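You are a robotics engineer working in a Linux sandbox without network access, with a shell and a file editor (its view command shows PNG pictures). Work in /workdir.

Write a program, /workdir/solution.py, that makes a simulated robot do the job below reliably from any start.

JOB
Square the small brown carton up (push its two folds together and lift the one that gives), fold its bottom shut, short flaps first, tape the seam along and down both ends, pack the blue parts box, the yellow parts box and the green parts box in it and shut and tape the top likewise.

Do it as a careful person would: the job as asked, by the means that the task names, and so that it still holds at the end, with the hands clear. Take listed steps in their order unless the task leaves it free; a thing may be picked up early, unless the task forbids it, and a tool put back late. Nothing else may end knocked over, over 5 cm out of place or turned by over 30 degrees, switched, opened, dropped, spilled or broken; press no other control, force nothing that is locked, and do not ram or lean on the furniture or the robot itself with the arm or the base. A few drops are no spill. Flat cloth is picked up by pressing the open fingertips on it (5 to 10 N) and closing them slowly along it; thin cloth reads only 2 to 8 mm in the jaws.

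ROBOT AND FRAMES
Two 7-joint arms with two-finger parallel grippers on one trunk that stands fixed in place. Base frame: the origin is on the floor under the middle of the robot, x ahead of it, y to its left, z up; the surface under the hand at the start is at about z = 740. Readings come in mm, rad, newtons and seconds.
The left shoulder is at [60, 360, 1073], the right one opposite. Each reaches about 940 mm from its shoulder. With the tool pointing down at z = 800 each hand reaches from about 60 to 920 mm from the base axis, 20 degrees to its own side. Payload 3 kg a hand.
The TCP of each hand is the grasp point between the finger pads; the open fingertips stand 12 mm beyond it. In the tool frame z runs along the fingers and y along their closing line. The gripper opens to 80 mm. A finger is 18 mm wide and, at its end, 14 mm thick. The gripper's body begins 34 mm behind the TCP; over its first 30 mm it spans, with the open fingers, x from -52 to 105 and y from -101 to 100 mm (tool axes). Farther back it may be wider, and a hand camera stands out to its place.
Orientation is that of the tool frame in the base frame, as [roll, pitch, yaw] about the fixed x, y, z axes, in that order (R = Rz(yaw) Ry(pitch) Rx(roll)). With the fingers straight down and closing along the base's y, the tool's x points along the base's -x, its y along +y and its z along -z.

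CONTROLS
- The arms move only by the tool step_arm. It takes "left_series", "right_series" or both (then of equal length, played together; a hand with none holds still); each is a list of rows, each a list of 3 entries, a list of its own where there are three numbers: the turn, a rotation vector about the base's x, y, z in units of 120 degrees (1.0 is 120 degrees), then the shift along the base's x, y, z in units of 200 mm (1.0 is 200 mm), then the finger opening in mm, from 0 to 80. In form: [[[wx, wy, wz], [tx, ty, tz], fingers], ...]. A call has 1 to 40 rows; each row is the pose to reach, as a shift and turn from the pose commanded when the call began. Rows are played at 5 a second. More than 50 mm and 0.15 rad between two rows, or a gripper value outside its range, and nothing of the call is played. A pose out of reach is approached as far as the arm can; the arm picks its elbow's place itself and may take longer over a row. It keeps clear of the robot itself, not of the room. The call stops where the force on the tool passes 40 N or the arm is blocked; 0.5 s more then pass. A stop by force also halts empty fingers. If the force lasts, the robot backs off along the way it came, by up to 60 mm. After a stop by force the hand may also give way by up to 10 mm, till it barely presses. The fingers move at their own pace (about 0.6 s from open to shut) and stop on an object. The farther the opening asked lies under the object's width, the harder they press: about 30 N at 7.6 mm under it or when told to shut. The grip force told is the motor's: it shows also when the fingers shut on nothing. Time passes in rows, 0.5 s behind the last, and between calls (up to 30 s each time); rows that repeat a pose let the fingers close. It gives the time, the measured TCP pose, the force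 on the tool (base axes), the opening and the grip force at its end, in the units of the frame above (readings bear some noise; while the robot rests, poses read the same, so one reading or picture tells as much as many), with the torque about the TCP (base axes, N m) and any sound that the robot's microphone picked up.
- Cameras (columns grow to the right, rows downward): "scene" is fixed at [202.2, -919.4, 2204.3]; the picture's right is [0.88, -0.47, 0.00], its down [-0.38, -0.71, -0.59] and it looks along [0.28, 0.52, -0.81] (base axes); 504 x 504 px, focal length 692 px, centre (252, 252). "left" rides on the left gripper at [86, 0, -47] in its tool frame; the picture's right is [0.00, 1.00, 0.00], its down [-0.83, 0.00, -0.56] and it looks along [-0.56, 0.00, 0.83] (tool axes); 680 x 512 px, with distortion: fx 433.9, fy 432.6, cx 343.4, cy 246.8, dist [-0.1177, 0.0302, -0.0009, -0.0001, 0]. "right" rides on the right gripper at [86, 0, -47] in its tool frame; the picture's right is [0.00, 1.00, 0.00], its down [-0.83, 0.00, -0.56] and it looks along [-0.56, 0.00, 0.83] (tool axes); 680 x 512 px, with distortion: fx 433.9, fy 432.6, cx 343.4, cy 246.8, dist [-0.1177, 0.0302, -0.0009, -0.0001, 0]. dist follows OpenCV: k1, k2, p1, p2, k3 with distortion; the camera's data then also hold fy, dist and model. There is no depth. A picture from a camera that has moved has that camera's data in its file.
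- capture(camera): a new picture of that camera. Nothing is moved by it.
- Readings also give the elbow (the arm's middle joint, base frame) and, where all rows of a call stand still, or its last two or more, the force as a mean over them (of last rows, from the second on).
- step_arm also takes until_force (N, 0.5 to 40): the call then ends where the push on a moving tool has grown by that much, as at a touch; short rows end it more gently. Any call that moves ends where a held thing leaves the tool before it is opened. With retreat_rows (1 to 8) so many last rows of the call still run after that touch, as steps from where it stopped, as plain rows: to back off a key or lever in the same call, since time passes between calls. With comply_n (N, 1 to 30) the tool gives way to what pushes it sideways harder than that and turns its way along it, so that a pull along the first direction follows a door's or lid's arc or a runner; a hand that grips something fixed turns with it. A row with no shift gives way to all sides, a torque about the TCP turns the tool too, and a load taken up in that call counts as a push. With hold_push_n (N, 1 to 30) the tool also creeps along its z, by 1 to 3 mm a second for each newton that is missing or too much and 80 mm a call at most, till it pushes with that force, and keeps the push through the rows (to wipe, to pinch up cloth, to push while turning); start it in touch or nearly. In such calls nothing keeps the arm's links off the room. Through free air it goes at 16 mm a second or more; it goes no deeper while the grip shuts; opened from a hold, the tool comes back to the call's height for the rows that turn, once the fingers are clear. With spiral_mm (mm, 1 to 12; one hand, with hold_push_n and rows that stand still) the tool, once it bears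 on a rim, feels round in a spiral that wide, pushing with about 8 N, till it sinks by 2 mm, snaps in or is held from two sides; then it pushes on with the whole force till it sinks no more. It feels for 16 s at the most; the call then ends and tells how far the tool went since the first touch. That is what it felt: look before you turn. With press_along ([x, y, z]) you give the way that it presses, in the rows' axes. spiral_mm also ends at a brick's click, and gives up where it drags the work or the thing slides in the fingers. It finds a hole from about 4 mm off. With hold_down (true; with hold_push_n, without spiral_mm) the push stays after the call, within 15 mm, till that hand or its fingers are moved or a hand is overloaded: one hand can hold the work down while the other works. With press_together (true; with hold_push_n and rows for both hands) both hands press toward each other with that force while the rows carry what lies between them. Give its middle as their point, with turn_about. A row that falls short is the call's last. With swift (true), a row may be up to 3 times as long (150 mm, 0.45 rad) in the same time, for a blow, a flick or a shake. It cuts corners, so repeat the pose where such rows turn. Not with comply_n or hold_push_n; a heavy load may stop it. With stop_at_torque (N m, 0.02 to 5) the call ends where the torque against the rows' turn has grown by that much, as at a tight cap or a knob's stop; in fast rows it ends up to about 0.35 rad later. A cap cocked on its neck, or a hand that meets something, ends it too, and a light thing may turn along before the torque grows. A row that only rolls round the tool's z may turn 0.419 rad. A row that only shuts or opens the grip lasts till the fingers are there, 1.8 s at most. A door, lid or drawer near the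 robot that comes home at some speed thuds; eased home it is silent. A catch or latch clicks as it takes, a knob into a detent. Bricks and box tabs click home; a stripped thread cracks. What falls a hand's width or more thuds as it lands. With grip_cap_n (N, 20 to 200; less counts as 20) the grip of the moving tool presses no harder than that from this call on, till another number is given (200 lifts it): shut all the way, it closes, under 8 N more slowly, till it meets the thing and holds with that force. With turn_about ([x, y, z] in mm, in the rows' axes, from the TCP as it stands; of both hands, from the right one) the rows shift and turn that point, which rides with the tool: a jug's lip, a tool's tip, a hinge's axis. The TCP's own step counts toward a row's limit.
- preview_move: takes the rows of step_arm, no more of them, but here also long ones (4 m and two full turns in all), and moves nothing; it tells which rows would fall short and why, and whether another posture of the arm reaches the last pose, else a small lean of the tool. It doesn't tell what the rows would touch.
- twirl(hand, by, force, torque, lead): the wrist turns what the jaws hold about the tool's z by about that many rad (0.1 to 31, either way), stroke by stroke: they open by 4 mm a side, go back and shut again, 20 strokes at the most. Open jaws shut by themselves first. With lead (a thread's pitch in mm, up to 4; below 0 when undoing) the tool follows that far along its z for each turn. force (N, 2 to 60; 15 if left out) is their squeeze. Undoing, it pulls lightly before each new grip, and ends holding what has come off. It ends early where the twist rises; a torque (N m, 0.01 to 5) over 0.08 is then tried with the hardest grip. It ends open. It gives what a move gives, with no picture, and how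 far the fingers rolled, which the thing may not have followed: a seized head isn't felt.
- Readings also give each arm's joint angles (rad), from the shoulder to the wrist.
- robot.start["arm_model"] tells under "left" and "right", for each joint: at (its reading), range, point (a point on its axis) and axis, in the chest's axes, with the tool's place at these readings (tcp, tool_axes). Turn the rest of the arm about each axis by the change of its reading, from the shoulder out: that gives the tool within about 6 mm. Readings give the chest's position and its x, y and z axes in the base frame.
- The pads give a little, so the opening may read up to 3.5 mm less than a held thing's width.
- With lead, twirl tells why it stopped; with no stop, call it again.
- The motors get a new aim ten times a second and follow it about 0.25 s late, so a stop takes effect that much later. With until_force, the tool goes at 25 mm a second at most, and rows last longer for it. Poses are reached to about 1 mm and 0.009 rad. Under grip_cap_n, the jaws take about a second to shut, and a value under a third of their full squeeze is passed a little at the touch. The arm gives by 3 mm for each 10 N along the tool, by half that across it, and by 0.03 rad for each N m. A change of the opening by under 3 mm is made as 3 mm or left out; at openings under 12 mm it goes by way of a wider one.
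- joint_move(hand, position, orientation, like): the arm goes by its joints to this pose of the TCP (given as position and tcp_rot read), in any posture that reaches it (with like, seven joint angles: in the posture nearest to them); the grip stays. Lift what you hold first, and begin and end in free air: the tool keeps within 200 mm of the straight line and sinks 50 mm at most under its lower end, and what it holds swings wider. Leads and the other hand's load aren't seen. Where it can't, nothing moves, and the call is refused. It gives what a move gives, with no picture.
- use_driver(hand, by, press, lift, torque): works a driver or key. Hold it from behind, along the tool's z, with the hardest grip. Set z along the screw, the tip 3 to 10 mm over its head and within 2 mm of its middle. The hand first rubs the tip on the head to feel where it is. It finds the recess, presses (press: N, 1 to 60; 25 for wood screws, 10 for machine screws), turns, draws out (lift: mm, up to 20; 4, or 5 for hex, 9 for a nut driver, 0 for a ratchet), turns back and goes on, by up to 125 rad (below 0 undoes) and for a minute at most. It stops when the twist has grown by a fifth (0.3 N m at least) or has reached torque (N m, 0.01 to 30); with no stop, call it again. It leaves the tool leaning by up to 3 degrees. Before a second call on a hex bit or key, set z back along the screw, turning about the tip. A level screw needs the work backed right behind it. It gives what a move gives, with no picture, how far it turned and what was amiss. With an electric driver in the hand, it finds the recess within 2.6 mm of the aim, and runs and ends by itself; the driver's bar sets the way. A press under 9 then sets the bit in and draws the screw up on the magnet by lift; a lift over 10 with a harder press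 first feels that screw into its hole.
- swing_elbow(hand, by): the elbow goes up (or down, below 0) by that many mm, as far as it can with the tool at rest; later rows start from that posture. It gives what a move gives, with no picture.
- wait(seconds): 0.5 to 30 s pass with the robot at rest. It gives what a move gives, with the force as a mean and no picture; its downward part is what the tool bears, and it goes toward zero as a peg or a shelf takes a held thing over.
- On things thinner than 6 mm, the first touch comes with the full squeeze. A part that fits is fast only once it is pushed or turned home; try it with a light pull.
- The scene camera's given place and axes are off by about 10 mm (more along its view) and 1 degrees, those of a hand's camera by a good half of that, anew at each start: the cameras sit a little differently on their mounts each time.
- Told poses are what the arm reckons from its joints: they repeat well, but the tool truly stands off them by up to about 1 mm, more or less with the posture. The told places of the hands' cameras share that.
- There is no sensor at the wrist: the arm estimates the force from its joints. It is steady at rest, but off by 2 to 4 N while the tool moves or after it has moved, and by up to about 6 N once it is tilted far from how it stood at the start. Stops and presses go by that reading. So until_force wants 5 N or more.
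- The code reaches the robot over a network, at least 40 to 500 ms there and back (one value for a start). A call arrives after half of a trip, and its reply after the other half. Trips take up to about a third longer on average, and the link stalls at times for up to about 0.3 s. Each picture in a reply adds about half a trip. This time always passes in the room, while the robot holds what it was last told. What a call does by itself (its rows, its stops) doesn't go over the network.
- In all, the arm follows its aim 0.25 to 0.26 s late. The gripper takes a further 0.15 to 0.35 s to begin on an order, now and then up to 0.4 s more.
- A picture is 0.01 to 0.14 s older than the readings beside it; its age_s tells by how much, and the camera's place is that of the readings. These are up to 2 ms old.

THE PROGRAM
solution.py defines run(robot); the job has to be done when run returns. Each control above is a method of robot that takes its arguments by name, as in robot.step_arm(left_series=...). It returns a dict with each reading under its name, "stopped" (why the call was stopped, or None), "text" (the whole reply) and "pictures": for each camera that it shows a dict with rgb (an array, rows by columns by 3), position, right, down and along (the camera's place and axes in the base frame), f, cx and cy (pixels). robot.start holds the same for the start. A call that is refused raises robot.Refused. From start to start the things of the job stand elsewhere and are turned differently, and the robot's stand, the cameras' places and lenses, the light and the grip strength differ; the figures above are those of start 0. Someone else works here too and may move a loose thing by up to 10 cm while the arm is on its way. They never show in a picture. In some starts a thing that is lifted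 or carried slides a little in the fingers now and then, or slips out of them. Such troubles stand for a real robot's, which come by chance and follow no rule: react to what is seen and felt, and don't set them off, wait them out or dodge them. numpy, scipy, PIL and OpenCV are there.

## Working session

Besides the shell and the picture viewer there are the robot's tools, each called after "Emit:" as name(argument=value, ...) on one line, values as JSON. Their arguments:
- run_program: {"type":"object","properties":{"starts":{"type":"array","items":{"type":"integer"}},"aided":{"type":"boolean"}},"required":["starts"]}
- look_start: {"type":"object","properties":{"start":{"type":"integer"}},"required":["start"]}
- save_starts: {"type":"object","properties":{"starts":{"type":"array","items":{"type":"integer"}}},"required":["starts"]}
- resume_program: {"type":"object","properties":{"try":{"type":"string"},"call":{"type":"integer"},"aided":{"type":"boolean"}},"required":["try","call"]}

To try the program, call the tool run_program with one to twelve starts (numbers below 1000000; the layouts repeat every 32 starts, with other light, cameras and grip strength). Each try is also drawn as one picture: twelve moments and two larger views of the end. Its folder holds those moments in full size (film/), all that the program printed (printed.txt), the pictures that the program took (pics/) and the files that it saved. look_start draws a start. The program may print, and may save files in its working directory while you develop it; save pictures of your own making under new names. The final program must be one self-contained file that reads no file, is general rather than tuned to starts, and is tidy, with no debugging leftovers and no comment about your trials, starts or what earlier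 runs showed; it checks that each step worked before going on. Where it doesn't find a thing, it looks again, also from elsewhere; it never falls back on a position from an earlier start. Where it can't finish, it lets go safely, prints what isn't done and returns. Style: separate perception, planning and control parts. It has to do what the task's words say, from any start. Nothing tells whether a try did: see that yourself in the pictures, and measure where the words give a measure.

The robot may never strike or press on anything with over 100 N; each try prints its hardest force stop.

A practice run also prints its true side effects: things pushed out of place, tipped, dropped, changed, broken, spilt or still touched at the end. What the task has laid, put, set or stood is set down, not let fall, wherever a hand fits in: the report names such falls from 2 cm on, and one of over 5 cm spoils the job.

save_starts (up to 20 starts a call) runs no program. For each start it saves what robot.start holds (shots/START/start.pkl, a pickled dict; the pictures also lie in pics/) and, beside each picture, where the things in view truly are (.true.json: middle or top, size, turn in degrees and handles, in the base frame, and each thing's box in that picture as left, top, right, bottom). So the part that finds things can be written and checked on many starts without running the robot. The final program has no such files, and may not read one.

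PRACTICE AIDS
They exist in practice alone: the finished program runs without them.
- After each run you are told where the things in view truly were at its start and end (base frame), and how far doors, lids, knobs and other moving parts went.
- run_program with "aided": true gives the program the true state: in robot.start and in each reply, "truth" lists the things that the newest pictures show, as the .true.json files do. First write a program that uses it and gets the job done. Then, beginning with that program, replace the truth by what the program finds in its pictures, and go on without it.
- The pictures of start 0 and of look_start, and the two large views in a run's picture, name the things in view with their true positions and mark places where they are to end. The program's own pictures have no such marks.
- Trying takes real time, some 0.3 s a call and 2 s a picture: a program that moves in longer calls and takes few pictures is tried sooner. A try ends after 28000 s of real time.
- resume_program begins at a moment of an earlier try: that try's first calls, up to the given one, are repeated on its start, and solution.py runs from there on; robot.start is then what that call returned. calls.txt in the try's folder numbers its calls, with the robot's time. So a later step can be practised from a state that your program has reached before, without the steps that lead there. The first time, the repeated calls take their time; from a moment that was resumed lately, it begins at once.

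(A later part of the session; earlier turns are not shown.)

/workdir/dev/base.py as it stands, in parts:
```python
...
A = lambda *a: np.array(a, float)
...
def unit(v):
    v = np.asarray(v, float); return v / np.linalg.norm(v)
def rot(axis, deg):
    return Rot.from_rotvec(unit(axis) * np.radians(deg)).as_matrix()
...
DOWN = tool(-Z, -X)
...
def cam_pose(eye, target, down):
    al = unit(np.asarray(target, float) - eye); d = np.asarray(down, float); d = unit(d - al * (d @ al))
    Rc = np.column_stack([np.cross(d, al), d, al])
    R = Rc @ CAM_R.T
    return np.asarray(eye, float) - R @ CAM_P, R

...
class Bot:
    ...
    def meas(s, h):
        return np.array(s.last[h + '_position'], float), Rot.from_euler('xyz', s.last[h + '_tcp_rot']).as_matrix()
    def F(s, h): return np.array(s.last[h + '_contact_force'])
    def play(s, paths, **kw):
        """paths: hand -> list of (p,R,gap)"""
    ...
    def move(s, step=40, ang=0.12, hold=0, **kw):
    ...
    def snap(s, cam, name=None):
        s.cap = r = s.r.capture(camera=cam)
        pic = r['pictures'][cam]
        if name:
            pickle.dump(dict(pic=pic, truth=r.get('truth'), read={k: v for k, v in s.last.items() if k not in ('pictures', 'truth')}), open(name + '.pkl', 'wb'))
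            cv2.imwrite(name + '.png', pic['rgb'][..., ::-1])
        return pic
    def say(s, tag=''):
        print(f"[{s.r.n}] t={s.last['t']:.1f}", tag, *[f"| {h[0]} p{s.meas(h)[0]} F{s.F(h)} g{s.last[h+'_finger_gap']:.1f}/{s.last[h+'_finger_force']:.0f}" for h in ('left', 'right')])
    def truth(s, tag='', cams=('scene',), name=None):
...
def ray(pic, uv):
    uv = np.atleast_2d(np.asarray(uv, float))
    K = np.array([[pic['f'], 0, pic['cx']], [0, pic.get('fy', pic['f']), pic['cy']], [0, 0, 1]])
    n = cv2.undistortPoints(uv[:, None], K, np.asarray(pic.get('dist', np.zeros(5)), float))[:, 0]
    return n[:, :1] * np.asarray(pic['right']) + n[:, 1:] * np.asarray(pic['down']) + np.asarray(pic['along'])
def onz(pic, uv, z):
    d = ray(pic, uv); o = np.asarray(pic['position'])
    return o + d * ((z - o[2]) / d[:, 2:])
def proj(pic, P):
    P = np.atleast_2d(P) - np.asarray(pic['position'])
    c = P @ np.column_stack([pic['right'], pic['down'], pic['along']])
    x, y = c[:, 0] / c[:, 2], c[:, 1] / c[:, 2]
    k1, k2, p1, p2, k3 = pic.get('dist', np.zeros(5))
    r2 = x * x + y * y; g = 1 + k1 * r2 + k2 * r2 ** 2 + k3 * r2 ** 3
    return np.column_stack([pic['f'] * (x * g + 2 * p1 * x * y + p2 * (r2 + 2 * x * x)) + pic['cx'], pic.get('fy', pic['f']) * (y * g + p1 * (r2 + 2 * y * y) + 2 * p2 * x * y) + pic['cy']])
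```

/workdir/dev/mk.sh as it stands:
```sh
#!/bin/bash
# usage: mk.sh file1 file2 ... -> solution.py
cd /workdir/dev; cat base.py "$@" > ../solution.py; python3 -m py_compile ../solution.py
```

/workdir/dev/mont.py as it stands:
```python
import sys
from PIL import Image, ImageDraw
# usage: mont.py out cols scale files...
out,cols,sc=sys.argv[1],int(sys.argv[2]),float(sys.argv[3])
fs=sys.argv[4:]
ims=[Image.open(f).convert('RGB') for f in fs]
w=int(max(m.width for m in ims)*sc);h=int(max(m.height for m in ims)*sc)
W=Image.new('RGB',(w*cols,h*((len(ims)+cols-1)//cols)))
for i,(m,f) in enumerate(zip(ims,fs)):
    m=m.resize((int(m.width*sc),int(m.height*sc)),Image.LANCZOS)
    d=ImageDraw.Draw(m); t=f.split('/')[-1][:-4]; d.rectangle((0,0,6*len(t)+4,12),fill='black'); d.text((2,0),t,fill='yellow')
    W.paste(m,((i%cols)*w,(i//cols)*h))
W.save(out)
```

Emit:
resume_program(try="009_start10", call=17, aided=true)

```text
start 10: the program ran to its end; ended at 28 s after 16 calls; force stops 0; side effects: pc carton right is still touched; pc carton back is still touched; pc carton left is still touched; picture: runs/010_start10/film.png
truly, at the start (base frame, mm): small brown carton middle [730.0, -100.0, 742.0], turned -90.0 degrees; blue parts box middle [915.0, 106.0, 760.0], turned 109.0 degrees; small brown carton inside top [685.0, -100.0, 828.0], turned -90.0 degrees; yellow parts box middle [658.0, 217.0, 760.0], turned 137.0 degrees; green parts box middle [815.0, 119.0, 760.0], turned 89.0 degrees; small brown carton back bottom flap middle [636.0, -270.0, 752.0], turned to 0.0 degrees (shut 90.0, open 0.0); small brown carton right bottom flap middle [640.0, -305.0, 745.0], turned to -0.0 degrees (shut 90.0, open 0.0); small brown carton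 back wall middle [730.0, -270.0, 752.0], turned to 178.0 degrees (shut 90.0, open 0.0); small brown carton right wall middle [730.0, -305.0, 745.0], turned to 2.0 degrees (shut 90.0, open 0.0); small brown carton front bottom flap middle [636.0, -100.0, 742.0], turned to 0.0 degrees (shut 90.0, open 0.0); small brown carton left bottom flap middle [640.0, -65.0, 749.0], turned to 0.0 degrees (shut 90.0, open 0.0); red button middle [640.0, 380.0, 746.0], turned -90.0 degrees; small brown carton back top flap middle [824.0, -270.0, 752.0], turned to 0.0 degrees (shut 90.0, open 0.0); small brown carton right top flap middle [820.0, -305.0, 745.0], turned to -0.0 degrees (shut 90.0, open 0.0); cream shaft socket middle [633.0, 459.0, 750.0], turned -80.0 degrees; small brown carton left wall middle [730.0, -65.0, 749.0], turned to 2.0 degrees (shut 90.0, open 0.0)
truly, at the end (base frame, mm): small brown carton middle [730.0, -95.0, 742.0], turned -90.0 degrees; small brown carton left wall middle [730.0, -37.0, 802.0], turned to 41.6 degrees (shut 90.0, open 0.0); small brown carton right wall middle [731.0, -280.0, 799.0], turned to 41.6 degrees (shut 90.0, open 0.0); small brown carton left bottom flap middle [640.0, -38.0, 802.0], turned to 0.0 degrees (shut 90.0, open 0.0); small brown carton right bottom flap middle [641.0, -280.0, 799.0], turned to -0.0 degrees (shut 90.0, open 0.0); small brown carton back wall middle [731.0, -222.0, 858.0], turned to 138.4 degrees (shut 90.0, open 0.0); small brown carton right top flap middle [821.0, -279.0, 799.0], turned to -0.0 degrees (shut 90.0, open 0.0); small brown carton front bottom flap middle [636.0, -96.0, 742.0], turned to 0.0 degrees (shut 90.0, open 0.0); small brown carton left top flap middle [820.0, -37.0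, 802.0], turned to 0.0 degrees (shut 90.0, open 0.0); small brown carton back bottom flap middle [637.0, -223.0, 858.0], turned to 0.0 degrees (shut 90.0, open 0.0); small brown carton back top flap middle [824.0, -222.0, 858.0], turned to 0.0 degrees (shut 90.0, open 0.0); small brown carton front top flap middle [824.0, -95.0, 742.0], turned to 0.0 degrees (shut 90.0, open 0.0); red tape gun middle [754.0, -523.0, 769.0], turned 5.0 degrees; leaflet middle [1024.0, -185.0, 873.0], turned -90.0 degrees
truly, parts that move: small brown carton back bottom flap turns from 90 (shut) to 0 (open) degrees: 0 at the start, 0 to 0 on the way, 0 at the end; small brown carton right bottom flap turns from 90 (shut) to 0 (open) degrees: -0 at the start, -0 to -0 on the way, -0 at the end; small brown carton back wall turns from 90 (shut) to 0 (open) degrees: 178 at the start, 138.4 to 178 on the way, 138.4 at the end; small brown carton right wall turns from 90 (shut) to 0 (open) degrees: 2 at the start, 2 to 41.6 on the way, 41.6 at the end; small brown carton front bottom flap turns from 90 (shut) to 0 (open) degrees: 0 at the start, 0 to 0 on the way, 0 at the end; small brown carton left bottom flap turns from 90 (shut) to 0 (open) degrees: 0 at the start, 0 to 0 on the way, 0 at the end; small brown carton back top flap turns from 90 (shut) to 0 (open) degrees: 0 at the start, 0 to 0 on the way, 0 at the end; small brown carton right top flap turns from 90 (shut) to 0 (open) degrees: -0 at the start, -0 to -0 on the way, -0 at the end
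  off right [ 720.3 -390.6  766.5] [ 720.  -379.7  765.9]
[18] t=17.3 th 3.5 | l p[701.8  37.5 752.5] F[-0.9 15.8  3. ] g12.5/0 | r p[ 720.3 -390.6  766.5] F[  2.2 -18.1  -1.9] g29.8/0
   T 3.5 [731.0, -92.0, 742.0] yaw -90.0 tilt 0 bbf=0 btf=0 bw=176 fbf=0 ftf=0 lbf=0 ltf=0 lw=4 rbf=-0 rw=4
  off right [ 720.2 -390.1  770.9] [ 720.  -379.4  770.4]
[20] t=19.0 th 5 | l p[701.8  37.5 752.5] F[-1.2 16.2  3.3] g12.5/0 | r p[ 720.2 -390.1  770.9] F[  1.5 -18.   -2.4] g29.8/0
   T 5 [731.0, -92.0, 742.0] yaw -90.0 tilt 0 bbf=0 btf=0 bw=175 fbf=0 lbf=0 ltf=0 lw=5 rbf=-0 rtf=-0 rw=5
  off right [ 720.1 -389.   780.3] [ 720.  -378.3  779.2]
[22] t=20.7 th 8 | l p[701.9  37.6 752.4] F[-0.4 15.7  2. ] g12.2/0 | r p[ 720.1 -389.   780.3] F[  1.5 -17.1  -0.5] g29.8/0
   T 8 [731.0, -92.0, 742.0] yaw -90.0 tilt 0 bbf=0 btf=0 bw=172 fbf=0 lbf=0 ltf=0 lw=8 rbf=-0 rtf=-0 rw=8
  off right [ 720.4 -389.5  791.1] [ 720.  -381.3  790.9]
[24] t=22.3 th 12 | l p[701.4  35.2 752. ] F[ 1.1 13.7  1. ] g12.5/0 | r p[ 720.4 -389.5  791.1] F[  1.5 -12.6   0.3] g29.8/0
   T 12 [730.0, -94.0, 742.0] yaw -90.0 tilt 0 bbf=0 btf=0 bw=168 fbf=0 lbf=0 ltf=0 lw=12 rbf=-0 rtf=-0 rw=12
  off right [ 720.1 -382.7  815.1] [ 720.  -374.7  813.7]
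[26] t=24.0 th 20 | l p[701.3  35.5 752. ] F[ 1.  14.   1.2] g12.5/0 | r p[ 720.1 -382.7  815.1] F[  1.8 -13.4   1.3] g29.8/0
   T 20 [730.0, -94.0, 742.0] yaw -90.0 tilt 0 bbf=0 btf=0 bw=160 fbf=0 lbf=0 ltf=0 lw=20 rbf=-0 rtf=-0 rw=20
  off right [ 720.9 -369.3  843.9] [ 720.  -362.2  840.6]
[28] t=25.7 th 30 | l p[701.4  35.6 752. ] F[ 1.5 14.   0.8] g12.5/0 | r p[ 720.9 -369.3  843.9] F[  0.  -12.5   4.2] g30.1/0
   T 30 [730.0, -95.0, 742.0] yaw -90.0 tilt 0 bbf=0 btf=0 bw=149 fbf=0 lbf=0 ltf=0 lw=31 rbf=-0 rtf=-0 rw=31
  off right [ 720.6 -351.6  868.8] [ 720.  -345.2  864.8]
[30] t=27.3 th 40 | l p[701.4  35.6 752. ] F[ 1.3 14.   0.8] g12.5/0 | r p[ 720.6 -351.6  868.8] F[ 1.7 -9.8  5. ] g29.8/0
   T 40 [730.0, -95.0, 742.0] yaw -90.0 tilt 0 bbf=0 btf=0 bw=138 fbf=0 ftf=0 lbf=0 ltf=0 lw=42 rbf=-0 rtf=-0 rw=42
```

```bash
cd /workdir/runs/010_start10; ls film; python3 ../../dev/mont.py ../../pics/m.png 3 1 b40_s.png b_l.png b_r.png
```

```text
00_0s.png
01_5s.png
02_10s.png
03_16s.png
04_18s.png
05_19s.png
06_21s.png
07_23s.png
08_24s.png
09_26s.png
10_28s.png
11_28s.png
```

View /workdir/runs/010_start10/film.png

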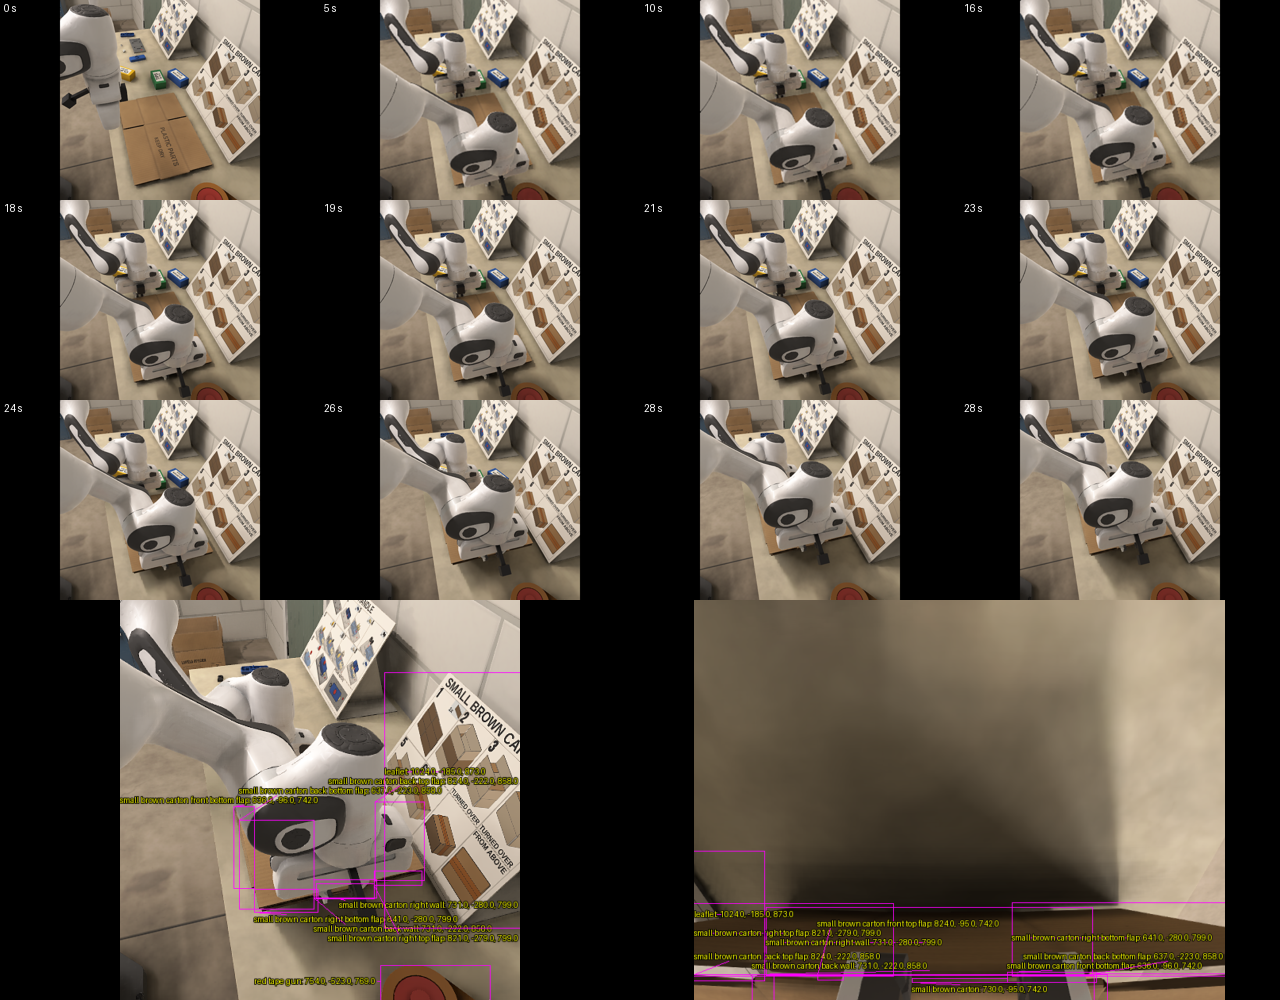

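```bash
cd /workdir; cat > dev/e2.py <<'E'
def run(robot):
    b = Bot(robot, 30)
    RR = b.cmd['right'][1]
    p0 = A(720, -380, 761.5)
    arc = lambda a, o: p0 + A(0, 170 * (1 - np.cos(a)) + o, 170 * (np.sin(a) - np.sin(np.radians(2))))
    b.cmd['right'] = (arc(np.radians(40), -5), RR); b.cmd['left'] = (A(700, 29, 753), b.cmd['left'][1]); b.gap['left'] = 12
    prev = 40
    for th, o in ((45, -10), (50, -12), (55, -12), (45, -20), (35, -25), (25, -25), (15, -25)):
        path = [(arc(a, o), RR, 30) for a in np.radians(np.linspace(prev, th, 4)[1:])]
        prev = th
        b.play({'right': path + path[-1:] * 2}); b.say(f'th {th}')
        b.truth(th)
        if b.last['stopped']: break
    b.move(right=(b.cmd['right'][0] + A(0, -20, 0),)); b.say('away')
    b.truth('away')
    b.r.wait(seconds=5)
    b.truth('away')
E
dev/mk.sh e2.py
```

```text
(no output)
```

Emit:
resume_program(try="010_start10", call=30, aided=true)

```text
start 10: the program ran to its end; ended at 49 s after 18 calls; force stops 0; side effects: none; picture: runs/011_start10/film.png
truly, at the start (base frame, mm): small brown carton middle [730.0, -100.0, 742.0], turned -90.0 degrees; blue parts box middle [915.0, 106.0, 760.0], turned 109.0 degrees; small brown carton inside top [685.0, -100.0, 828.0], turned -90.0 degrees; yellow parts box middle [658.0, 217.0, 760.0], turned 137.0 degrees; green parts box middle [815.0, 119.0, 760.0], turned 89.0 degrees; small brown carton back bottom flap middle [636.0, -270.0, 752.0], turned to 0.0 degrees (shut 90.0, open 0.0); small brown carton right bottom flap middle [640.0, -305.0, 745.0], turned to -0.0 degrees (shut 90.0, open 0.0); small brown carton back wall middle [730.0, -270.0, 752.0], turned to 178.0 degrees (shut 90.0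, open 0.0); small brown carton right wall middle [730.0, -305.0, 745.0], turned to 2.0 degrees (shut 90.0, open 0.0); small brown carton front bottom flap middle [636.0, -100.0, 742.0], turned to 0.0 degrees (shut 90.0, open 0.0); small brown carton left bottom flap middle [640.0, -65.0, 749.0], turned to 0.0 degrees (shut 90.0, open 0.0); red button middle [640.0, 380.0, 746.0], turned -90.0 degrees; small brown carton back top flap middle [824.0, -270.0, 752.0], turned to 0.0 degrees (shut 90.0, open 0.0); small brown carton right top flap middle [820.0, -305.0, 745.0], turned to -0.0 degrees (shut 90.0, open 0.0); cream shaft socket middle [633.0, 459.0, 750.0], turned -80.0 degrees; small brown carton left wall middle [730.0, -65.0, 749.0], turned to 2.0 degrees (shut 90.0, open 0.0)
truly, at the end (base frame, mm): small brown carton middle [728.0, -102.0, 742.0], turned -90.0 degrees; blue parts box middle [915.0, 106.0, 760.0], turned 109.0 degrees; yellow parts box middle [658.0, 217.0, 760.0], turned 137.0 degrees; green parts box middle [815.0, 119.0, 760.0], turned 89.0 degrees; small brown carton left wall middle [728.0, -65.0, 764.0], turned to 12.7 degrees (shut 90.0, open 0.0); small brown carton left bottom flap middle [638.0, -65.0, 764.0], turned to 0.0 degrees (shut 90.0, open 0.0); red tape gun middle [754.0, -523.0, 769.0], turned 5.0 degrees; small brown carton right wall middle [730.0, -306.0, 761.0], turned to 12.7 degrees (shut 90.0, open 0.0); small brown carton right bottom flap middle [640.0, -306.0, 761.0], turned to -0.0 degrees (shut 90.0, open 0.0); small brown carton front bottom flap middle [635.0, -103.0, 742.0], turned to 0.0 degrees (shut 90.0, open 0.0); small brown carton left top flap middle [818.0, -64.0, 764.0], turned to 0.0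 degrees (shut 90.0, open 0.0); small brown carton back wall middle [729.0, -268.0, 783.0], turned to 167.3 degrees (shut 90.0, open 0.0); small brown carton right top flap middle [820.0, -305.0, 761.0], turned to -0.0 degrees (shut 90.0, open 0.0); small brown carton back bottom flap middle [636.0, -269.0, 783.0], turned to 0.0 degrees (shut 90.0, open 0.0); small brown carton front top flap middle [822.0, -102.0, 742.0], turned to 0.0 degrees (shut 90.0, open 0.0); small brown carton back top flap middle [823.0, -267.0, 783.0], turned to 0.0 degrees (shut 90.0, open 0.0)
truly, parts that move: small brown carton back bottom flap turns from 90 (shut) to 0 (open) degrees: 0 at the start, 0 to 0 on the way, 0 at the end; small brown carton right bottom flap turns from 90 (shut) to 0 (open) degrees: -0 at the start, -0 to -0 on the way, -0 at the end; small brown carton back wall turns from 90 (shut) to 0 (open) degrees: 178 at the start, 124.6 to 178 on the way, 167.3 at the end; small brown carton right wall turns from 90 (shut) to 0 (open) degrees: 2 at the start, 2 to 55.4 on the way, 12.7 at the end; small brown carton front bottom flap turns from 90 (shut) to 0 (open) degrees: 0 at the start, 0 to 0 on the way, 0 at the end; small brown carton left bottom flap turns from 90 (shut) to 0 (open) degrees: 0 at the start, 0 to 0 on the way, 0 at the end; small brown carton back top flap turns from 90 (shut) to 0 (open) degrees: 0 at the start, 0 to 0 on the way, 0 at the end; small brown carton right top flap turns from 90 (shut) to 0 (open) degrees: -0 at the start, -0 to -0 on the way, -0 at the end
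[31] t=29.1 th 45 | l p[700.8  33.9 752.1] F[ 0.4 10.7 -0.1] g12.5/0 | r p[ 720.6 -344.5  878.6] F[-0.1 -7.2  4.7] g30.1/0
   T 45 [730.0, -97.0, 742.0] yaw -90.0 tilt 0 bbf=0 btf=0 bw=134 fbf=0 ftf=0 lbf=0 ltf=0 lw=46 rbf=-0 rtf=-0 rw=46
[33] t=31.1 th 50 | l p[700.7  32.5 752.2] F[ 1.6  6.8 -0.8] g12.5/0 | r p[ 720.6 -335.   888.3] F[-0.3 -6.3  4. ] g30.1/0
   T 50 [729.0, -99.0, 742.0] yaw -90.0 tilt 0 bbf=0 btf=0 bw=129 fbf=0 ftf=0 lbf=0 ltf=0 lw=51 rbf=-0 rtf=-0 rw=51
  off right [ 720.6 -325.4  896.1] [ 720.  -319.5  894.8]
[35] t=33.2 th 55 | l p[700.8  33.  752.9] F[-0.4 10.   3. ] g12.5/0 | r p[ 720.6 -325.4  896.1] F[ 1.4 -8.3  1.4] g30.1/0
   T 55 [730.0, -99.0, 742.0] yaw -90.0 tilt 0 bbf=0 btf=0 bw=125 fbf=0 ftf=0 lbf=0 ltf=0 lw=55 rbf=-0 rtf=-0 rw=55
[37] t=35.2 th 45 | l p[700.4  29.4 753.6] F[-0.8  2.4  0.3] g12.5/0 | r p[ 719.6 -351.4  876.4] F[-0.2 -2.  -0.2] g30.1/0
   T 45 [729.0, -102.0, 742.0] yaw -90.0 tilt 0 bbf=0 btf=0 bw=135 fbf=0 ftf=0 lbf=0 ltf=0 lw=45 rbf=-0 rtf=-0 rw=45
[39] t=37.3 th 35 | l p[699.9  28.7 752.6] F[-0.2  0.3 -0.3] g12.5/0 | r p[ 719.6 -374.6  852.8] F[ 0.4  0.7 -0.6] g30.1/0
   T 35 [728.0, -102.0, 742.0] yaw -90.0 tilt 0 bbf=0 btf=0 bw=167 fbf=0 ftf=0 lbf=0 ltf=0 lw=13 rbf=-0 rtf=-0 rw=13
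[41] t=39.4 th 25 | l p[699.9  28.6 752.7] F[-0.4  0.4 -0.1] g12.5/0 | r p[ 720.2 -389.3  828. ] F[ 0.6  0.1 -0.5] g30.1/0
   T 25 [728.0, -102.0, 742.0] yaw -90.0 tilt 0 bbf=0 btf=0 bw=167 fbf=0 ftf=0 lbf=0 ltf=0 lw=13 rbf=-0 rtf=-0 rw=13
[43] t=41.4 th 15 | l p[699.9  28.6 752.7] F[-0.3  0.3 -0.3] g12.5/0 | r p[ 720.1 -399.7  799.9] F[ 0.3 -0.5 -1.2] g30.1/0
   T 15 [728.0, -102.0, 742.0] yaw -90.0 tilt 0 bbf=0 btf=0 bw=167 fbf=0 ftf=0 lbf=0 ltf=0 lw=13 rbf=-0 rtf=-0 rw=13
[45] t=42.7 away | l p[700.   29.  752.7] F[-0.3 -0.2  0.7] g12.5/0 | r p[ 720.  -419.   799.3] F[ 1.   1.2 -0.6] g30.1/0
   T away [728.0, -102.0, 742.0] yaw -90.0 tilt 0 bbf=0 btf=0 bw=167 fbf=0 ftf=0 lbf=0 ltf=0 lw=13 rbf=-0 rtf=-0 rw=13
   T away [728.0, -102.0, 742.0] yaw -90.0 tilt 0 bbf=0 btf=0 bw=167 fbf=0 ftf=0 lbf=0 ltf=0 lw=13 rbf=-0 rtf=-0 rw=13
```

```bash
cd /workdir; cat > dev/calib0.py <<'E'
import sys; sys.path.insert(0,'/workdir/dev')
from base import *
from scipy.optimize import least_squares
def axes(p): 
    R=np.column_stack([p['right'],p['down'],p['along']]); u,_,v=np.linalg.svd(R); return u@v
def norm_pts(pic,uv):
    K=np.array([[pic['f'],0,pic['cx']],[0,pic.get('fy',pic['f']),pic['cy']],[0,0,1]])
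    n=cv2.undistortPointsIter(np.asarray(uv,float)[:,None],K,np.asarray(pic.get('dist',np.zeros(5)),float),None,None,(3,20,1e-9))[:,0]
    return np.c_[n,np.ones(len(n))]
def fixed(pic,x):
    R=axes(pic); q=dict(pic); q['position']=pic['position']+R@x[3:6]; R2=R@Rot.from_rotvec(x[:3]).as_matrix()
    q['right'],q['down'],q['along']=R2.T; return q
def calibrate(pics,verbose=True):
    sift=cv2.SIFT_create(1500,contrastThreshold=0.02); F=[]
    for p in pics:
        g=cv2.cvtColor(p['rgb'],cv2.COLOR_RGB2GRAY); m=np.full(g.shape,255,np.uint8); m[370:,:215]=0; m[370:,505:]=0
        k,d=sift.detectAndCompute(g,m); F.append((norm_pts(p,[x.pt for x in k])if k else None,d))
    bf=cv2.BFMatcher(); I=[];J=[];a=[];c=[]
    for i in range(len(pics)):
        for j in range(i):
            if np.linalg.norm(pics[i]['position']-pics[j]['position'])<30: continue
            for m,n in bf.knnMatch(F[i][1],F[j][1],k=2):
                if m.distance<.7*n.distance: I.append(i);J.append(j);a.append(F[i][0][m.queryIdx]);c.append(F[j][0][m.trainIdx])
    I,J,a,c=map(np.array,(I,J,a,c)); Rs=np.array([axes(p) for p in pics]); Ps=np.array([p['position'] for p in pics])
    def res(x):
        dR=Rot.from_rotvec(x[:3]).as_matrix(); R=Rs@dR; P=Ps+Rs@x[3:6]
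        u=np.einsum('nij,nj->ni',R[I],a); v=np.einsum('nij,nj->ni',R[J],c); t=P[J]-P[I]
        u/=np.linalg.norm(u,axis=1)[:,None]; v/=np.linalg.norm(v,axis=1)[:,None]
        n1=np.cross(t,u); n2=np.cross(t,v)
        return 434*np.sum(n1*v,1)/np.sqrt(np.sum(n1**2,1)+np.sum(n2**2,1))
    x=np.zeros(6); keep=np.abs(res(x))<15
    for sc in (3,1,.4):
        s=least_squares(lambda x:np.r_[res(x)[keep],x[:3]/.01*.3,x[3:]/5*.3],x,loss='cauchy',f_scale=sc,x_scale=[.01]*3+[5]*3); x=s.x
    r=res(x)
    if verbose:
        print('n',len(r),'inl',(abs(r)<1).sum(),'med before',np.median(abs(res(np.zeros(6)))).round(2),'after',np.median(abs(r)).round(2),'rot deg',np.round(np.degrees(x[:3]),2).tolist(),'t',x[3:].round(2).tolist())
    return x
def tri(obs):
    Am=np.zeros((3,3));b=np.zeros(3)
    for pic,uv in obs:
        d=unit(ray(pic,uv)[0]); Pm=np.eye(3)-np.outer(d,d); Am+=Pm;b+=Pm@pic['position']
    x=np.linalg.solve(Am,b); return x,[float(np.linalg.norm(proj(p,x)-uv).round(1)) for p,uv in obs]
def load(run,n): return pickle.load(open(f'/workdir/runs/{run}/{n}.pkl','rb'))['pic']
if __name__=='__main__':
    print(cv2.__version__)
    names='g_top g_top3 g_front g_left g_left2 g_top4 g_right board'.split()
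    pics=[load('004_start0',n) for n in names]
    t=time.time(); x=calibrate(pics); print(time.time()-t)
    calibrate(pics[:4]); calibrate(pics[4:]); calibrate(pics[::2])
    t,f,l,l2,r=[fixed(load('004_start0',n),x) for n in('g_top','g_front','g_left','g_left2','g_right')]
    print('hub',tri([(t,(264,302)),(f,(272,248)),(l,(454,218)),(l2,(433,198)),(r,(548,362))]))
    print('roller',tri([(t,(211,431)),(f,(246,290)),(l,(541,255)),(l2,(580,228))]))
    print('plate',tri([(t,(284,193)),(f,(275,162)),(l,(366,154)),(l2,(320,145)),(r,(421,412))]))
    print('carton corners',onz(t,[(432,37),(423,374)],753.5))
E
python3 dev/calib0.py
```

```text
4.12.0
n 1136 inl 595 med before 2.26 after 0.65 rot deg [0.26, -0.23, -0.04] t [-7.14, 1.88, 2.44]
0.46215057373046875
n 190 inl 101 med before 0.63 after 0.49 rot deg [0.35, -0.48, -0.17] t [-9.11, -1.36, 16.35]
n 195 inl 37 med before 57.3 after 65.72 rot deg [0.97, 0.25, 1.82] t [-0.1, 14.0, 10.21]
n 107 inl 37 med before 24.47 after 21.7 rot deg [-0.0, -0.53, -1.1] t [-3.65, 2.0, 11.91]
hub (array([ 789.4, -511.7,  796. ]), [0.5, 0.9, 1.0, 0.8, 1.5])
roller (array([ 898.8, -560.1,  792.3]), [1.2, 0.4, 0.2, 1.1])
plate (array([ 714.2, -503.5,  740.7]), [0.6, 0.9, 0.5, 1.0, 1.4])
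carton corners [[ 594.9 -388.   753.5]
 [ 867.1 -387.4  753.5]]
```

```bash
cd /workdir; cat > dev/e4.py <<'E'
def run(robot):
    b = Bot(robot)
    Rg = rot(Z, 5); R = Rg @ DOWN
    P = A(662, -548, 769) + Rg @ A(45, 0, 0)
    b.move(right=(P + A(0, 0, 120), R, 60), left=cam_pose(A(560, 0, 1050), A(720, -270, 800), X+Z))
    b.move(right=(P, R, 60), hold=1)
    b.snap('right', 'g0')
    b.move(right=(P, R, 0), hold=5); b.say('grip')
    b.move(right=(P + A(0, 0, 30), R, 0), step=10, hold=3); b.say('lift'); print(b.last['right_moment'])
    b.truth('lift', ('right', 'scene'), 'g1'); print([x for x in b.cap['truth'] if 'tape' in x['name']])
    b.move(right=(A(640, -420, 920), R, 0), step=25, hold=3); b.say('lift'); print(b.last['right_moment'])
    b.snap('left', 'g2'); print([x for x in b.cap['truth'] if 'tape' in x['name']])
    R1 = rot(X, 90) @ DOWN
    b.move(right=(A(620, -280, 950), R1, 0), step=25, ang=.08, hold=3); b.say('upright'); print(b.last['right_moment'], b.last['right_joint angles'])
    b.snap('left', 'g3'); print([x for x in b.cap['truth'] if 'tape' in x['name']])
    R2 = rot(Y, 60) @ R1
    b.move(right=(A(680, -280, 1000), R2, 0), step=25, ang=.08, hold=3); b.say('pitched'); print(b.last['right_moment'], b.last['right_joint angles'])
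    b.snap('left', 'g4'); print([x for x in b.cap['truth'] if 'tape' in x['name']])
    b.snap('scene', 'g5')
E
dev/mk.sh e4.py
```

```text
(no output)
```

Emit:
run_program(starts=[10], aided=true)

```text
start 10: the program ran to its end; ended at 24 s after 14 calls; force stops 0; side effects: pc gun is still touched; picture: runs/012_start10/film.png
truly, at the start (base frame, mm): small brown carton middle [730.0, -100.0, 742.0], turned -90.0 degrees; blue parts box middle [915.0, 106.0, 760.0], turned 109.0 degrees; small brown carton inside top [685.0, -100.0, 828.0], turned -90.0 degrees; yellow parts box middle [658.0, 217.0, 760.0], turned 137.0 degrees; green parts box middle [815.0, 119.0, 760.0], turned 89.0 degrees; small brown carton back bottom flap middle [636.0, -270.0, 752.0], turned to 0.0 degrees (shut 90.0, open 0.0); small brown carton right bottom flap middle [640.0, -305.0, 745.0], turned to -0.0 degrees (shut 90.0, open 0.0); small brown carton back wall middle [730.0, -270.0, 752.0], turned to 178.0 degrees (shut 90.0, open 0.0); small brown carton right wall middle [730.0, -305.0, 745.0], turned to 2.0 degrees (shut 90.0, open 0.0); small brown carton front bottom flap middle [636.0, -100.0, 742.0], turned to 0.0 degrees (shut 90.0, open 0.0); small brown carton left bottom flap middle [640.0, -65.0, 749.0], turned to 0.0 degrees (shut 90.0, open 0.0); red button middle [640.0, 380.0, 746.0], turned -90.0 degrees; small brown carton back top flap middle [824.0, -270.0, 752.0], turned to 0.0 degrees (shut 90.0, open 0.0); small brown carton right top flap middle [820.0, -305.0, 745.0], turned to -0.0 degrees (shut 90.0, open 0.0); cream shaft socket middle [633.0, 459.0, 750.0], turned -80.0 degrees; small brown carton left wall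 middle [730.0, -65.0, 749.0], turned to 2.0 degrees (shut 90.0, open 0.0)
truly, at the end (base frame, mm): blue parts box middle [915.0, 106.0, 760.0], turned 109.0 degrees; small brown carton inside top [685.0, -100.0, 828.0], turned -90.0 degrees; yellow parts box middle [658.0, 217.0, 760.0], turned 137.0 degrees; green parts box middle [815.0, 119.0, 760.0], turned 89.0 degrees; red tape gun middle [720.0, -280.0, 965.0], turned 1.0 degrees; small brown carton back bottom flap middle [636.0, -270.0, 752.0], turned to 0.0 degrees (shut 90.0, open 0.0); small brown carton back wall middle [730.0, -270.0, 752.0], turned to 178.0 degrees (shut 90.0, open 0.0); small brown carton left bottom flap middle [640.0, -65.0, 749.0], turned to 0.0 degrees (shut 90.0, open 0.0); small brown carton front bottom flap middle [636.0, -100.0, 742.0], turned to 0.0 degrees (shut 90.0, open 0.0); small brown carton back top flap middle [824.0, -270.0, 752.0], turned to 0.0 degrees (shut 90.0, open 0.0); small brown carton right top flap middle [820.0, -305.0, 745.0], turned to -0.0 degrees (shut 90.0, open 0.0); small brown carton left wall middle [730.0, -65.0, 749.0], turned to 2.0 degrees (shut 90.0, open 0.0); small brown carton left top flap middle [820.0, -65.0, 749.0], turned to 0.0 degrees (shut 90.0, open 0.0); small brown carton front top flap middle [824.0, -100.0, 742.0], turned to 0.0 degrees (shut 90.0, open 0.0); leaflet middle [1024.0, -185.0, 873.0], turned -90.0 degrees
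truly, parts that move: small brown carton back bottom flap turns from 90 (shut) to 0 (open) degrees: 0 at the start, 0 to 0 on the way, 0 at the end; small brown carton right bottom flap turns from 90 (shut) to 0 (open) degrees: -0 at the start, -0 to -0 on the way, -0 at the end; small brown carton back wall turns from 90 (shut) to 0 (open) degrees: 178 at the start, 178 to 178 on the way, 178 at the end; small brown carton right wall turns from 90 (shut) to 0 (open) degrees: 2 at the start, 2 to 2 on the way, 2 at the end; small brown carton front bottom flap turns from 90 (shut) to 0 (open) degrees: 0 at the start, 0 to 0 on the way, 0 at the end; small brown carton left bottom flap turns from 90 (shut) to 0 (open) degrees: 0 at the start, 0 to 0 on the way, 0 at the end; small brown carton back top flap turns from 90 (shut) to 0 (open) degrees: 0 at the start, 0 to 0 on the way, 0 at the end; small brown carton right top flap turns from 90 (shut) to 0 (open) degrees: -0 at the start, -0 to -0 on the way, -0 at the end
[4] t=7.4 grip | l p[ 629.8  -63.8 1023.1] F[-0.7 -2.1 -0.2] g80.0/0 | r p[ 706.3 -544.9  769.4] F[-1.1  1.4 -0.3] g21.8/28
[5] t=9.3 lift | l p[ 629.9  -63.9 1023.1] F[-2.1 -1.6  0.1] g80.0/0 | r p[ 706.  -544.6  798.9] F[ 0.5  0.8 -3.6] g21.8/28
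[-0.2, 0.44, -0.03]
   T lift [730.0, -100.0, 742.0] yaw -90.0 tilt 0 bbf=0 btf=0 bw=178 fbf=0 ftf=0 lbf=0 ltf=0 lw=2 rbf=-0 rtf=-0 rw=2
[{'name': 'red tape gun', 'centre': [754.0, -523.0, 798.0], 'size': [307.0, 125.0, 58.0], 'yaw': 5.0, 'tilt': 0, 'foot_top_z': [769.0, 828.0], 'handles': [[662.0, -548.0, 799.0]]}]
[8] t=13.0 lift | l p[ 629.9  -63.9 1023.1] F[-0.4 -2.6 -0.5] g80.0/0 | r p[ 639.5 -420.4  919.7] F[ 1.2 -0.3 -3.8] g21.8/29
[-0.14, 0.57, 0.04]
[{'name': 'red tape gun', 'centre': [687.0, -399.0, 920.0], 'size': [307.0, 125.0, 58.0], 'yaw': 5.0, 'tilt': 0, 'foot_top_z': [891.0, 949.0], 'handles': [[596.0, -424.0, 920.0]]}]
[10] t=18.6 upright | l p[ 629.7  -63.8 1023.2] F[-0.7 -2.2 -0.7] g80.0/0 | r p[ 619.7 -280.5  949.7] F[-1.   1.6 -4.4] g21.8/28
[-0.05, 0.39, -0.21] [-0.52, 0.6, 0.309, 1.97, 1.26, 1.583, -0.955]
[{'name': 'red tape gun', 'centre': [669.0, -281.0, 966.0], 'size': [307.0, 125.0, 58.0], 'yaw': 0.0, 'tilt': 90, 'foot_top_z': [903.0, 1030.0], 'handles': [[575.0, -281.0, 950.0]]}]
[12] t=23.1 pitched | l p[ 629.6  -63.6 1023.1] F[ 0.1 -2.5 -0.2] g80.0/0 | r p[ 680.3 -280.1  999.8] F[-0.9  2.2 -5.6] g21.8/28
[0.01, 0.3, -0.15] [-0.452, 0.63, 0.276, 1.772, 1.299, 1.613, 0.244]
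[{'name': 'red tape gun', 'centre': [720.0, -280.0, 965.0], 'size': [307.0, 125.0, 58.0], 'yaw': 1.0, 'tilt': 90, 'foot_top_z': [801.0, 1129.0], 'handles': [[658.0, -281.0, 1037.0]]}]
```

```bash
cd /workdir/runs/012_start10; python3 ../../dev/mont.py ../../pics/m.png 3 1 g0.png g1_r.png g2.png g3.png g4.png g5.png
```

```text
(no output)
```

View /workdir/pics/m.png

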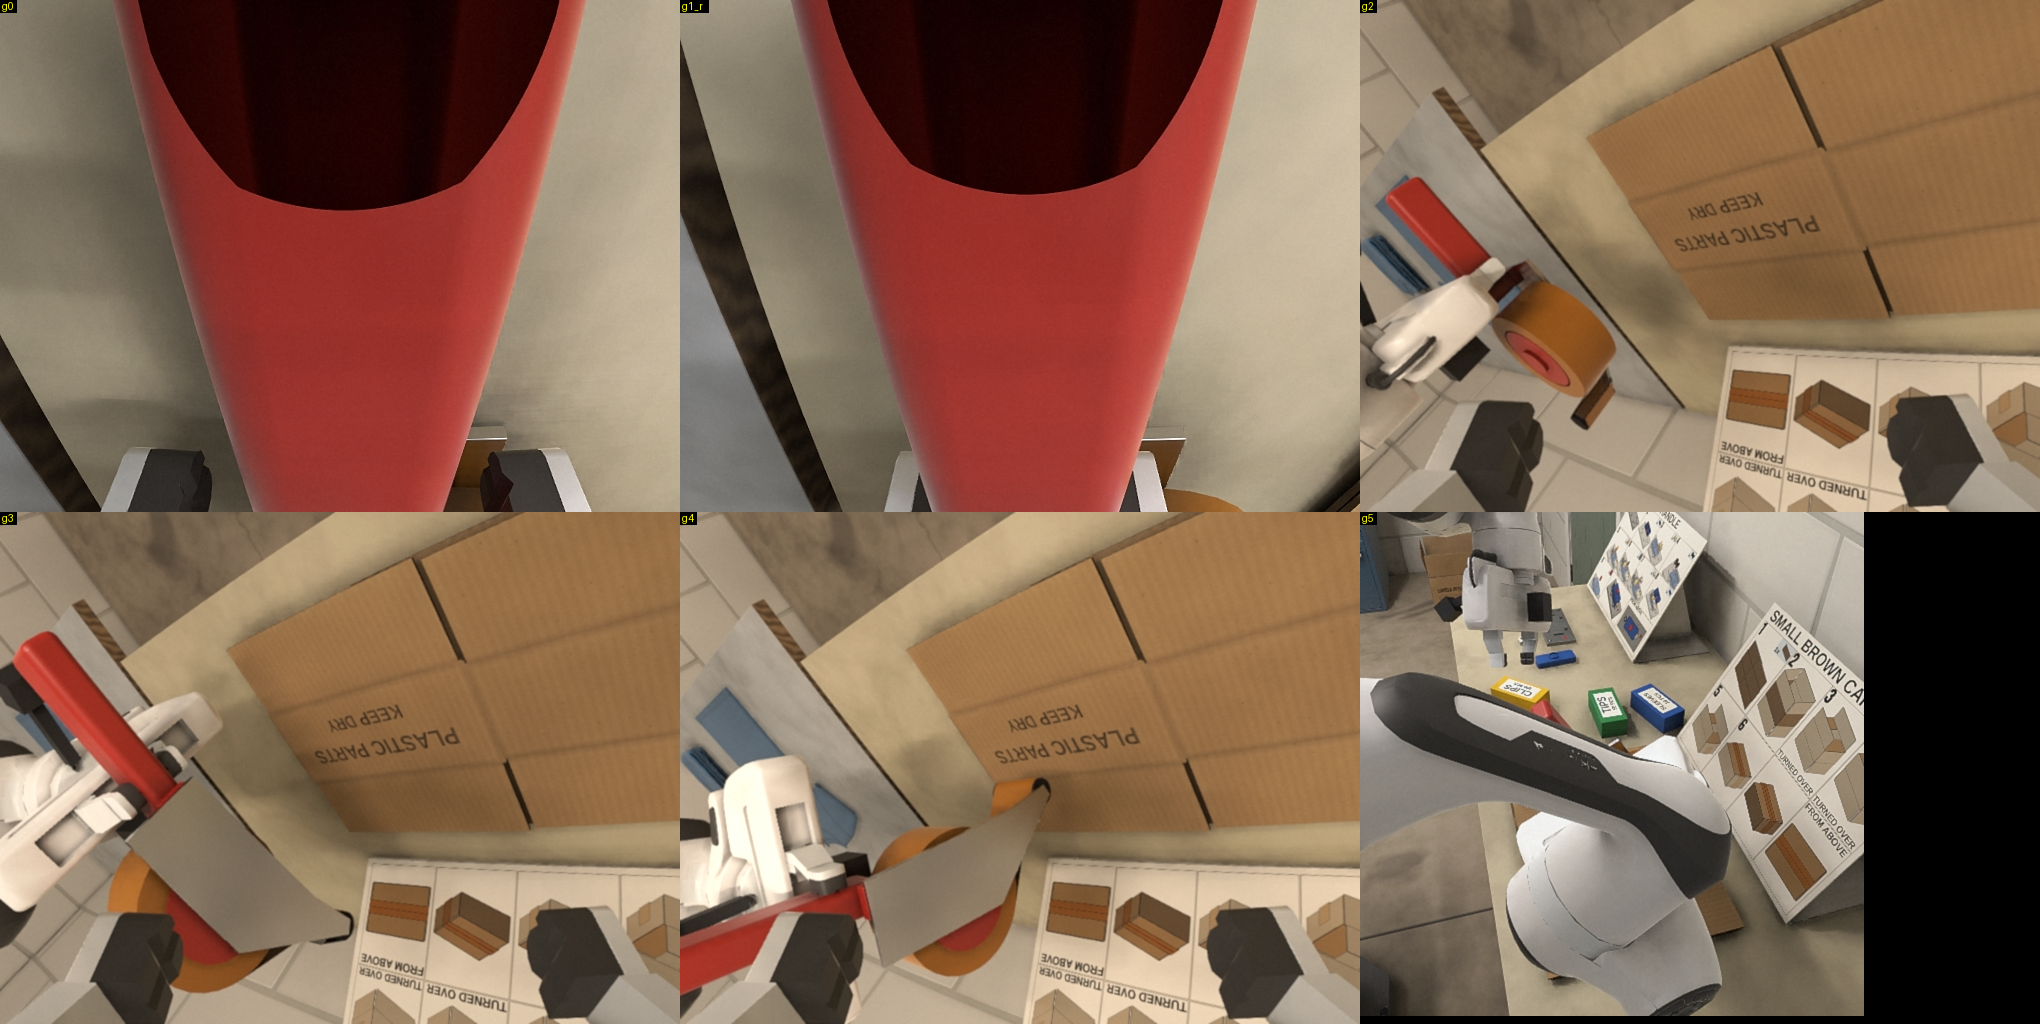

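```bash
cd /workdir; cat > dev/e4.py <<'E'
ROLL = A(-190, -33, 0)
def gp(r, a):
    R = rot(Y, a) @ rot(X, 90) @ DOWN
    return (np.asarray(r, float) - R @ ROLL, R, 0)
def run(robot):
    b = Bot(robot, 12)
    def st(tag):
        p, R = b.meas('right'); print(tag, b.r.n, 'roller', p + R @ ROLL, 'F', b.F('right'), 'M', b.last['right_moment'], 'gap', b.last['right_finger_gap'])
    b.move(left=cam_pose(A(680, -60, 930), A(760, -280, 770), Z), right=gp((830, -280, 790), 60), hold=2); st('above')
    b.snap('left', 't0')
    b.move(right=gp((830, -280, 755), 60), until_force=5, step=3); st('touch')
    b.snap('left', 't1')
    b.move(right=gp((830, -280, 762), 60), hold=3); st('press')
    b.snap('left', 't2')
    for x in (810, 770, 720, 670):
        b.move(right=gp((x, -280, 762), 60), step=8, hold=0); st(f'pull{x}')
        b.snap('left', f't{x}')
    print([x for x in b.cap['truth'] if 'tape' in x['name'] or x['name']=='small brown carton'])
E
dev/mk.sh e4.py
```

```text
(no output)
```

Emit:
resume_program(try="012_start10", call=12, aided=true)

```text
start 10: the program ran to its end; ended at 40 s after 14 calls; force stops 0; side effects: pc gun is still touched; picture: runs/013_start10/film.png
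truly, at the start (base frame, mm): small brown carton middle [730.0, -100.0, 742.0], turned -90.0 degrees; blue parts box middle [915.0, 106.0, 760.0], turned 109.0 degrees; small brown carton inside top [685.0, -100.0, 828.0], turned -90.0 degrees; yellow parts box middle [658.0, 217.0, 760.0], turned 137.0 degrees; green parts box middle [815.0, 119.0, 760.0], turned 89.0 degrees; small brown carton back bottom flap middle [636.0, -270.0, 752.0], turned to 0.0 degrees (shut 90.0, open 0.0); small brown carton right bottom flap middle [640.0, -305.0, 745.0], turned to -0.0 degrees (shut 90.0, open 0.0); small brown carton back wall middle [730.0, -270.0, 752.0], turned to 178.0 degrees (shut 90.0, open 0.0); small brown carton right wall middle [730.0, -305.0, 745.0], turned to 2.0 degrees (shut 90.0, open 0.0); small brown carton front bottom flap middle [636.0, -100.0, 742.0], turned to 0.0 degrees (shut 90.0, open 0.0); small brown carton left bottom flap middle [640.0, -65.0, 749.0], turned to 0.0 degrees (shut 90.0, open 0.0); red button middle [640.0, 380.0, 746.0], turned -90.0 degrees; small brown carton back top flap middle [824.0, -270.0, 752.0], turned to 0.0 degrees (shut 90.0, open 0.0); small brown carton right top flap middle [820.0, -305.0, 745.0], turned to -0.0 degrees (shut 90.0, open 0.0); cream shaft socket middle [633.0, 459.0, 750.0], turned -80.0 degrees; small brown carton left wall middle [730.0, -65.0, 749.0], turned to 2.0 degrees (shut 90.0, open 0.0)
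truly, at the end (base frame, mm): blue parts box middle [915.0, 106.0, 760.0], turned 109.0 degrees; small brown carton inside top [685.0, -103.0, 833.0], turned -90.0 degrees; yellow parts box middle [658.0, 217.0, 760.0], turned 137.0 degrees; green parts box middle [815.0, 119.0, 760.0], turned 89.0 degrees; red tape gun middle [643.0, -280.0, 910.0], turned 0.0 degrees; small brown carton left wall middle [730.0, -65.0, 754.0], turned to 2.0 degrees (shut 90.0, open 0.0); small brown carton front bottom flap middle [636.0, -100.0, 746.0], turned to -0.0 degrees (shut 90.0, open 0.0); small brown carton back bottom flap middle [636.0, -270.0, 750.0], turned to 0.3 degrees (shut 90.0, open 0.0); small brown carton left bottom flap middle [640.0, -65.0, 754.0], turned to 0.0 degrees (shut 90.0, open 0.0); small brown carton back wall middle [730.0, -270.0, 750.0], turned to 178.0 degrees (shut 90.0, open 0.0); small brown carton front top flap middle [824.0, -100.0, 746.0], turned to -0.0 degrees (shut 90.0, open 0.0); small brown carton left top flap middle [820.0, -65.0, 754.0], turned to 0.0 degrees (shut 90.0, open 0.0); small brown carton back top flap middle [824.0, -270.0, 750.0], turned to 0.3 degrees (shut 90.0, open 0.0); small brown carton right wall middle [730.0, -305.0, 742.0], turned to 2.0 degrees (shut 90.0, open 0.0); small brown carton right top flap middle [820.0, -305.0, 742.0], turned to 0.0 degrees (shut 90.0, open 0.0); leaflet middle [1024.0, -185.0, 873.0], turned -90.0 degrees
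truly, parts that move: small brown carton back bottom flap turns from 90 (shut) to 0 (open) degrees: 0 at the start, 0 to 0.3 on the way, 0.3 at the end; small brown carton right bottom flap turns from 90 (shut) to 0 (open) degrees: -0 at the start, -0 to -0 on the way, 0 at the end; small brown carton back wall turns from 90 (shut) to 0 (open) degrees: 178 at the start, 178 to 178 on the way, 178 at the end; small brown carton right wall turns from 90 (shut) to 0 (open) degrees: 2 at the start, 2 to 2 on the way, 2 at the end; small brown carton front bottom flap turns from 90 (shut) to 0 (open) degrees: 0 at the start, 0 to 0 on the way, -0 at the end; small brown carton left bottom flap turns from 90 (shut) to 0 (open) degrees: 0 at the start, 0 to 0 on the way, 0 at the end; small brown carton back top flap turns from 90 (shut) to 0 (open) degrees: 0 at the start, 0 to 0.4 on the way, 0.3 at the end; small brown carton right top flap turns from 90 (shut) to 0 (open) degrees: -0 at the start, -0 to -0 on the way, 0 at the end
above 13 roller [ 828.7 -279.7  789.1] F [-0.9  2.4 -5.7] M [0.04, 0.33, -0.09] gap 21.8
  stopped: stopped in row 11 (right hand): the force on the tool changed by as much as was asked; the commanded pose now 
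touch 15 roller [ 830.  -280.1  765.2] F [-1.   3.1 -3.6] M [-0.03, 0.27, -0.15] gap 21.8
press 17 roller [ 832.2 -280.   764.7] F [-0.5  2.9  1.5] M [0.11, -0.09, -0.03] gap 21.8
pull810 19 roller [ 812.8 -280.2  764.8] F [0.3 2.  1.7] M [0.33, -0.16, -0.26] gap 21.8
pull770 21 roller [ 774.  -280.2  765. ] F [0.5 2.2 2.1] M [0.24, -0.37, -0.19] gap 21.8
pull720 23 roller [ 723.8 -280.7  764.7] F [-0.2  2.4  2.4] M [0.29, -0.42, -0.18] gap 21.8
pull670 25 roller [ 673.2 -280.4  764.7] F [-0.6  1.1  4. ] M [0.19, -0.46, -0.28] gap 21.8
[{'name': 'small brown carton', 'centre': [730.0, -100.0, 746.0], 'size': [240.0, 101.0, 4.0], 'yaw': -90.0, 'tilt': 2, 'foot_top_z': [740.0, 752.0]}, {'name': 'red tape gun', 'centre': [643.0, -280.0, 910.0], 'size': [307.0, 125.0, 58.0], 'yaw': 0.0, 'tilt': 90, 'foot_top_z': [747.0, 1074.0], 'handles': [[580.0, -280.0, 981.0]]}]
```

```bash
cd /workdir/runs/013_start10; python3 ../../dev/mont.py ../../pics/m.png 3 1 t0.png t2.png t810.png t770.png t720.png t670.png
```

```text
(no output)
```

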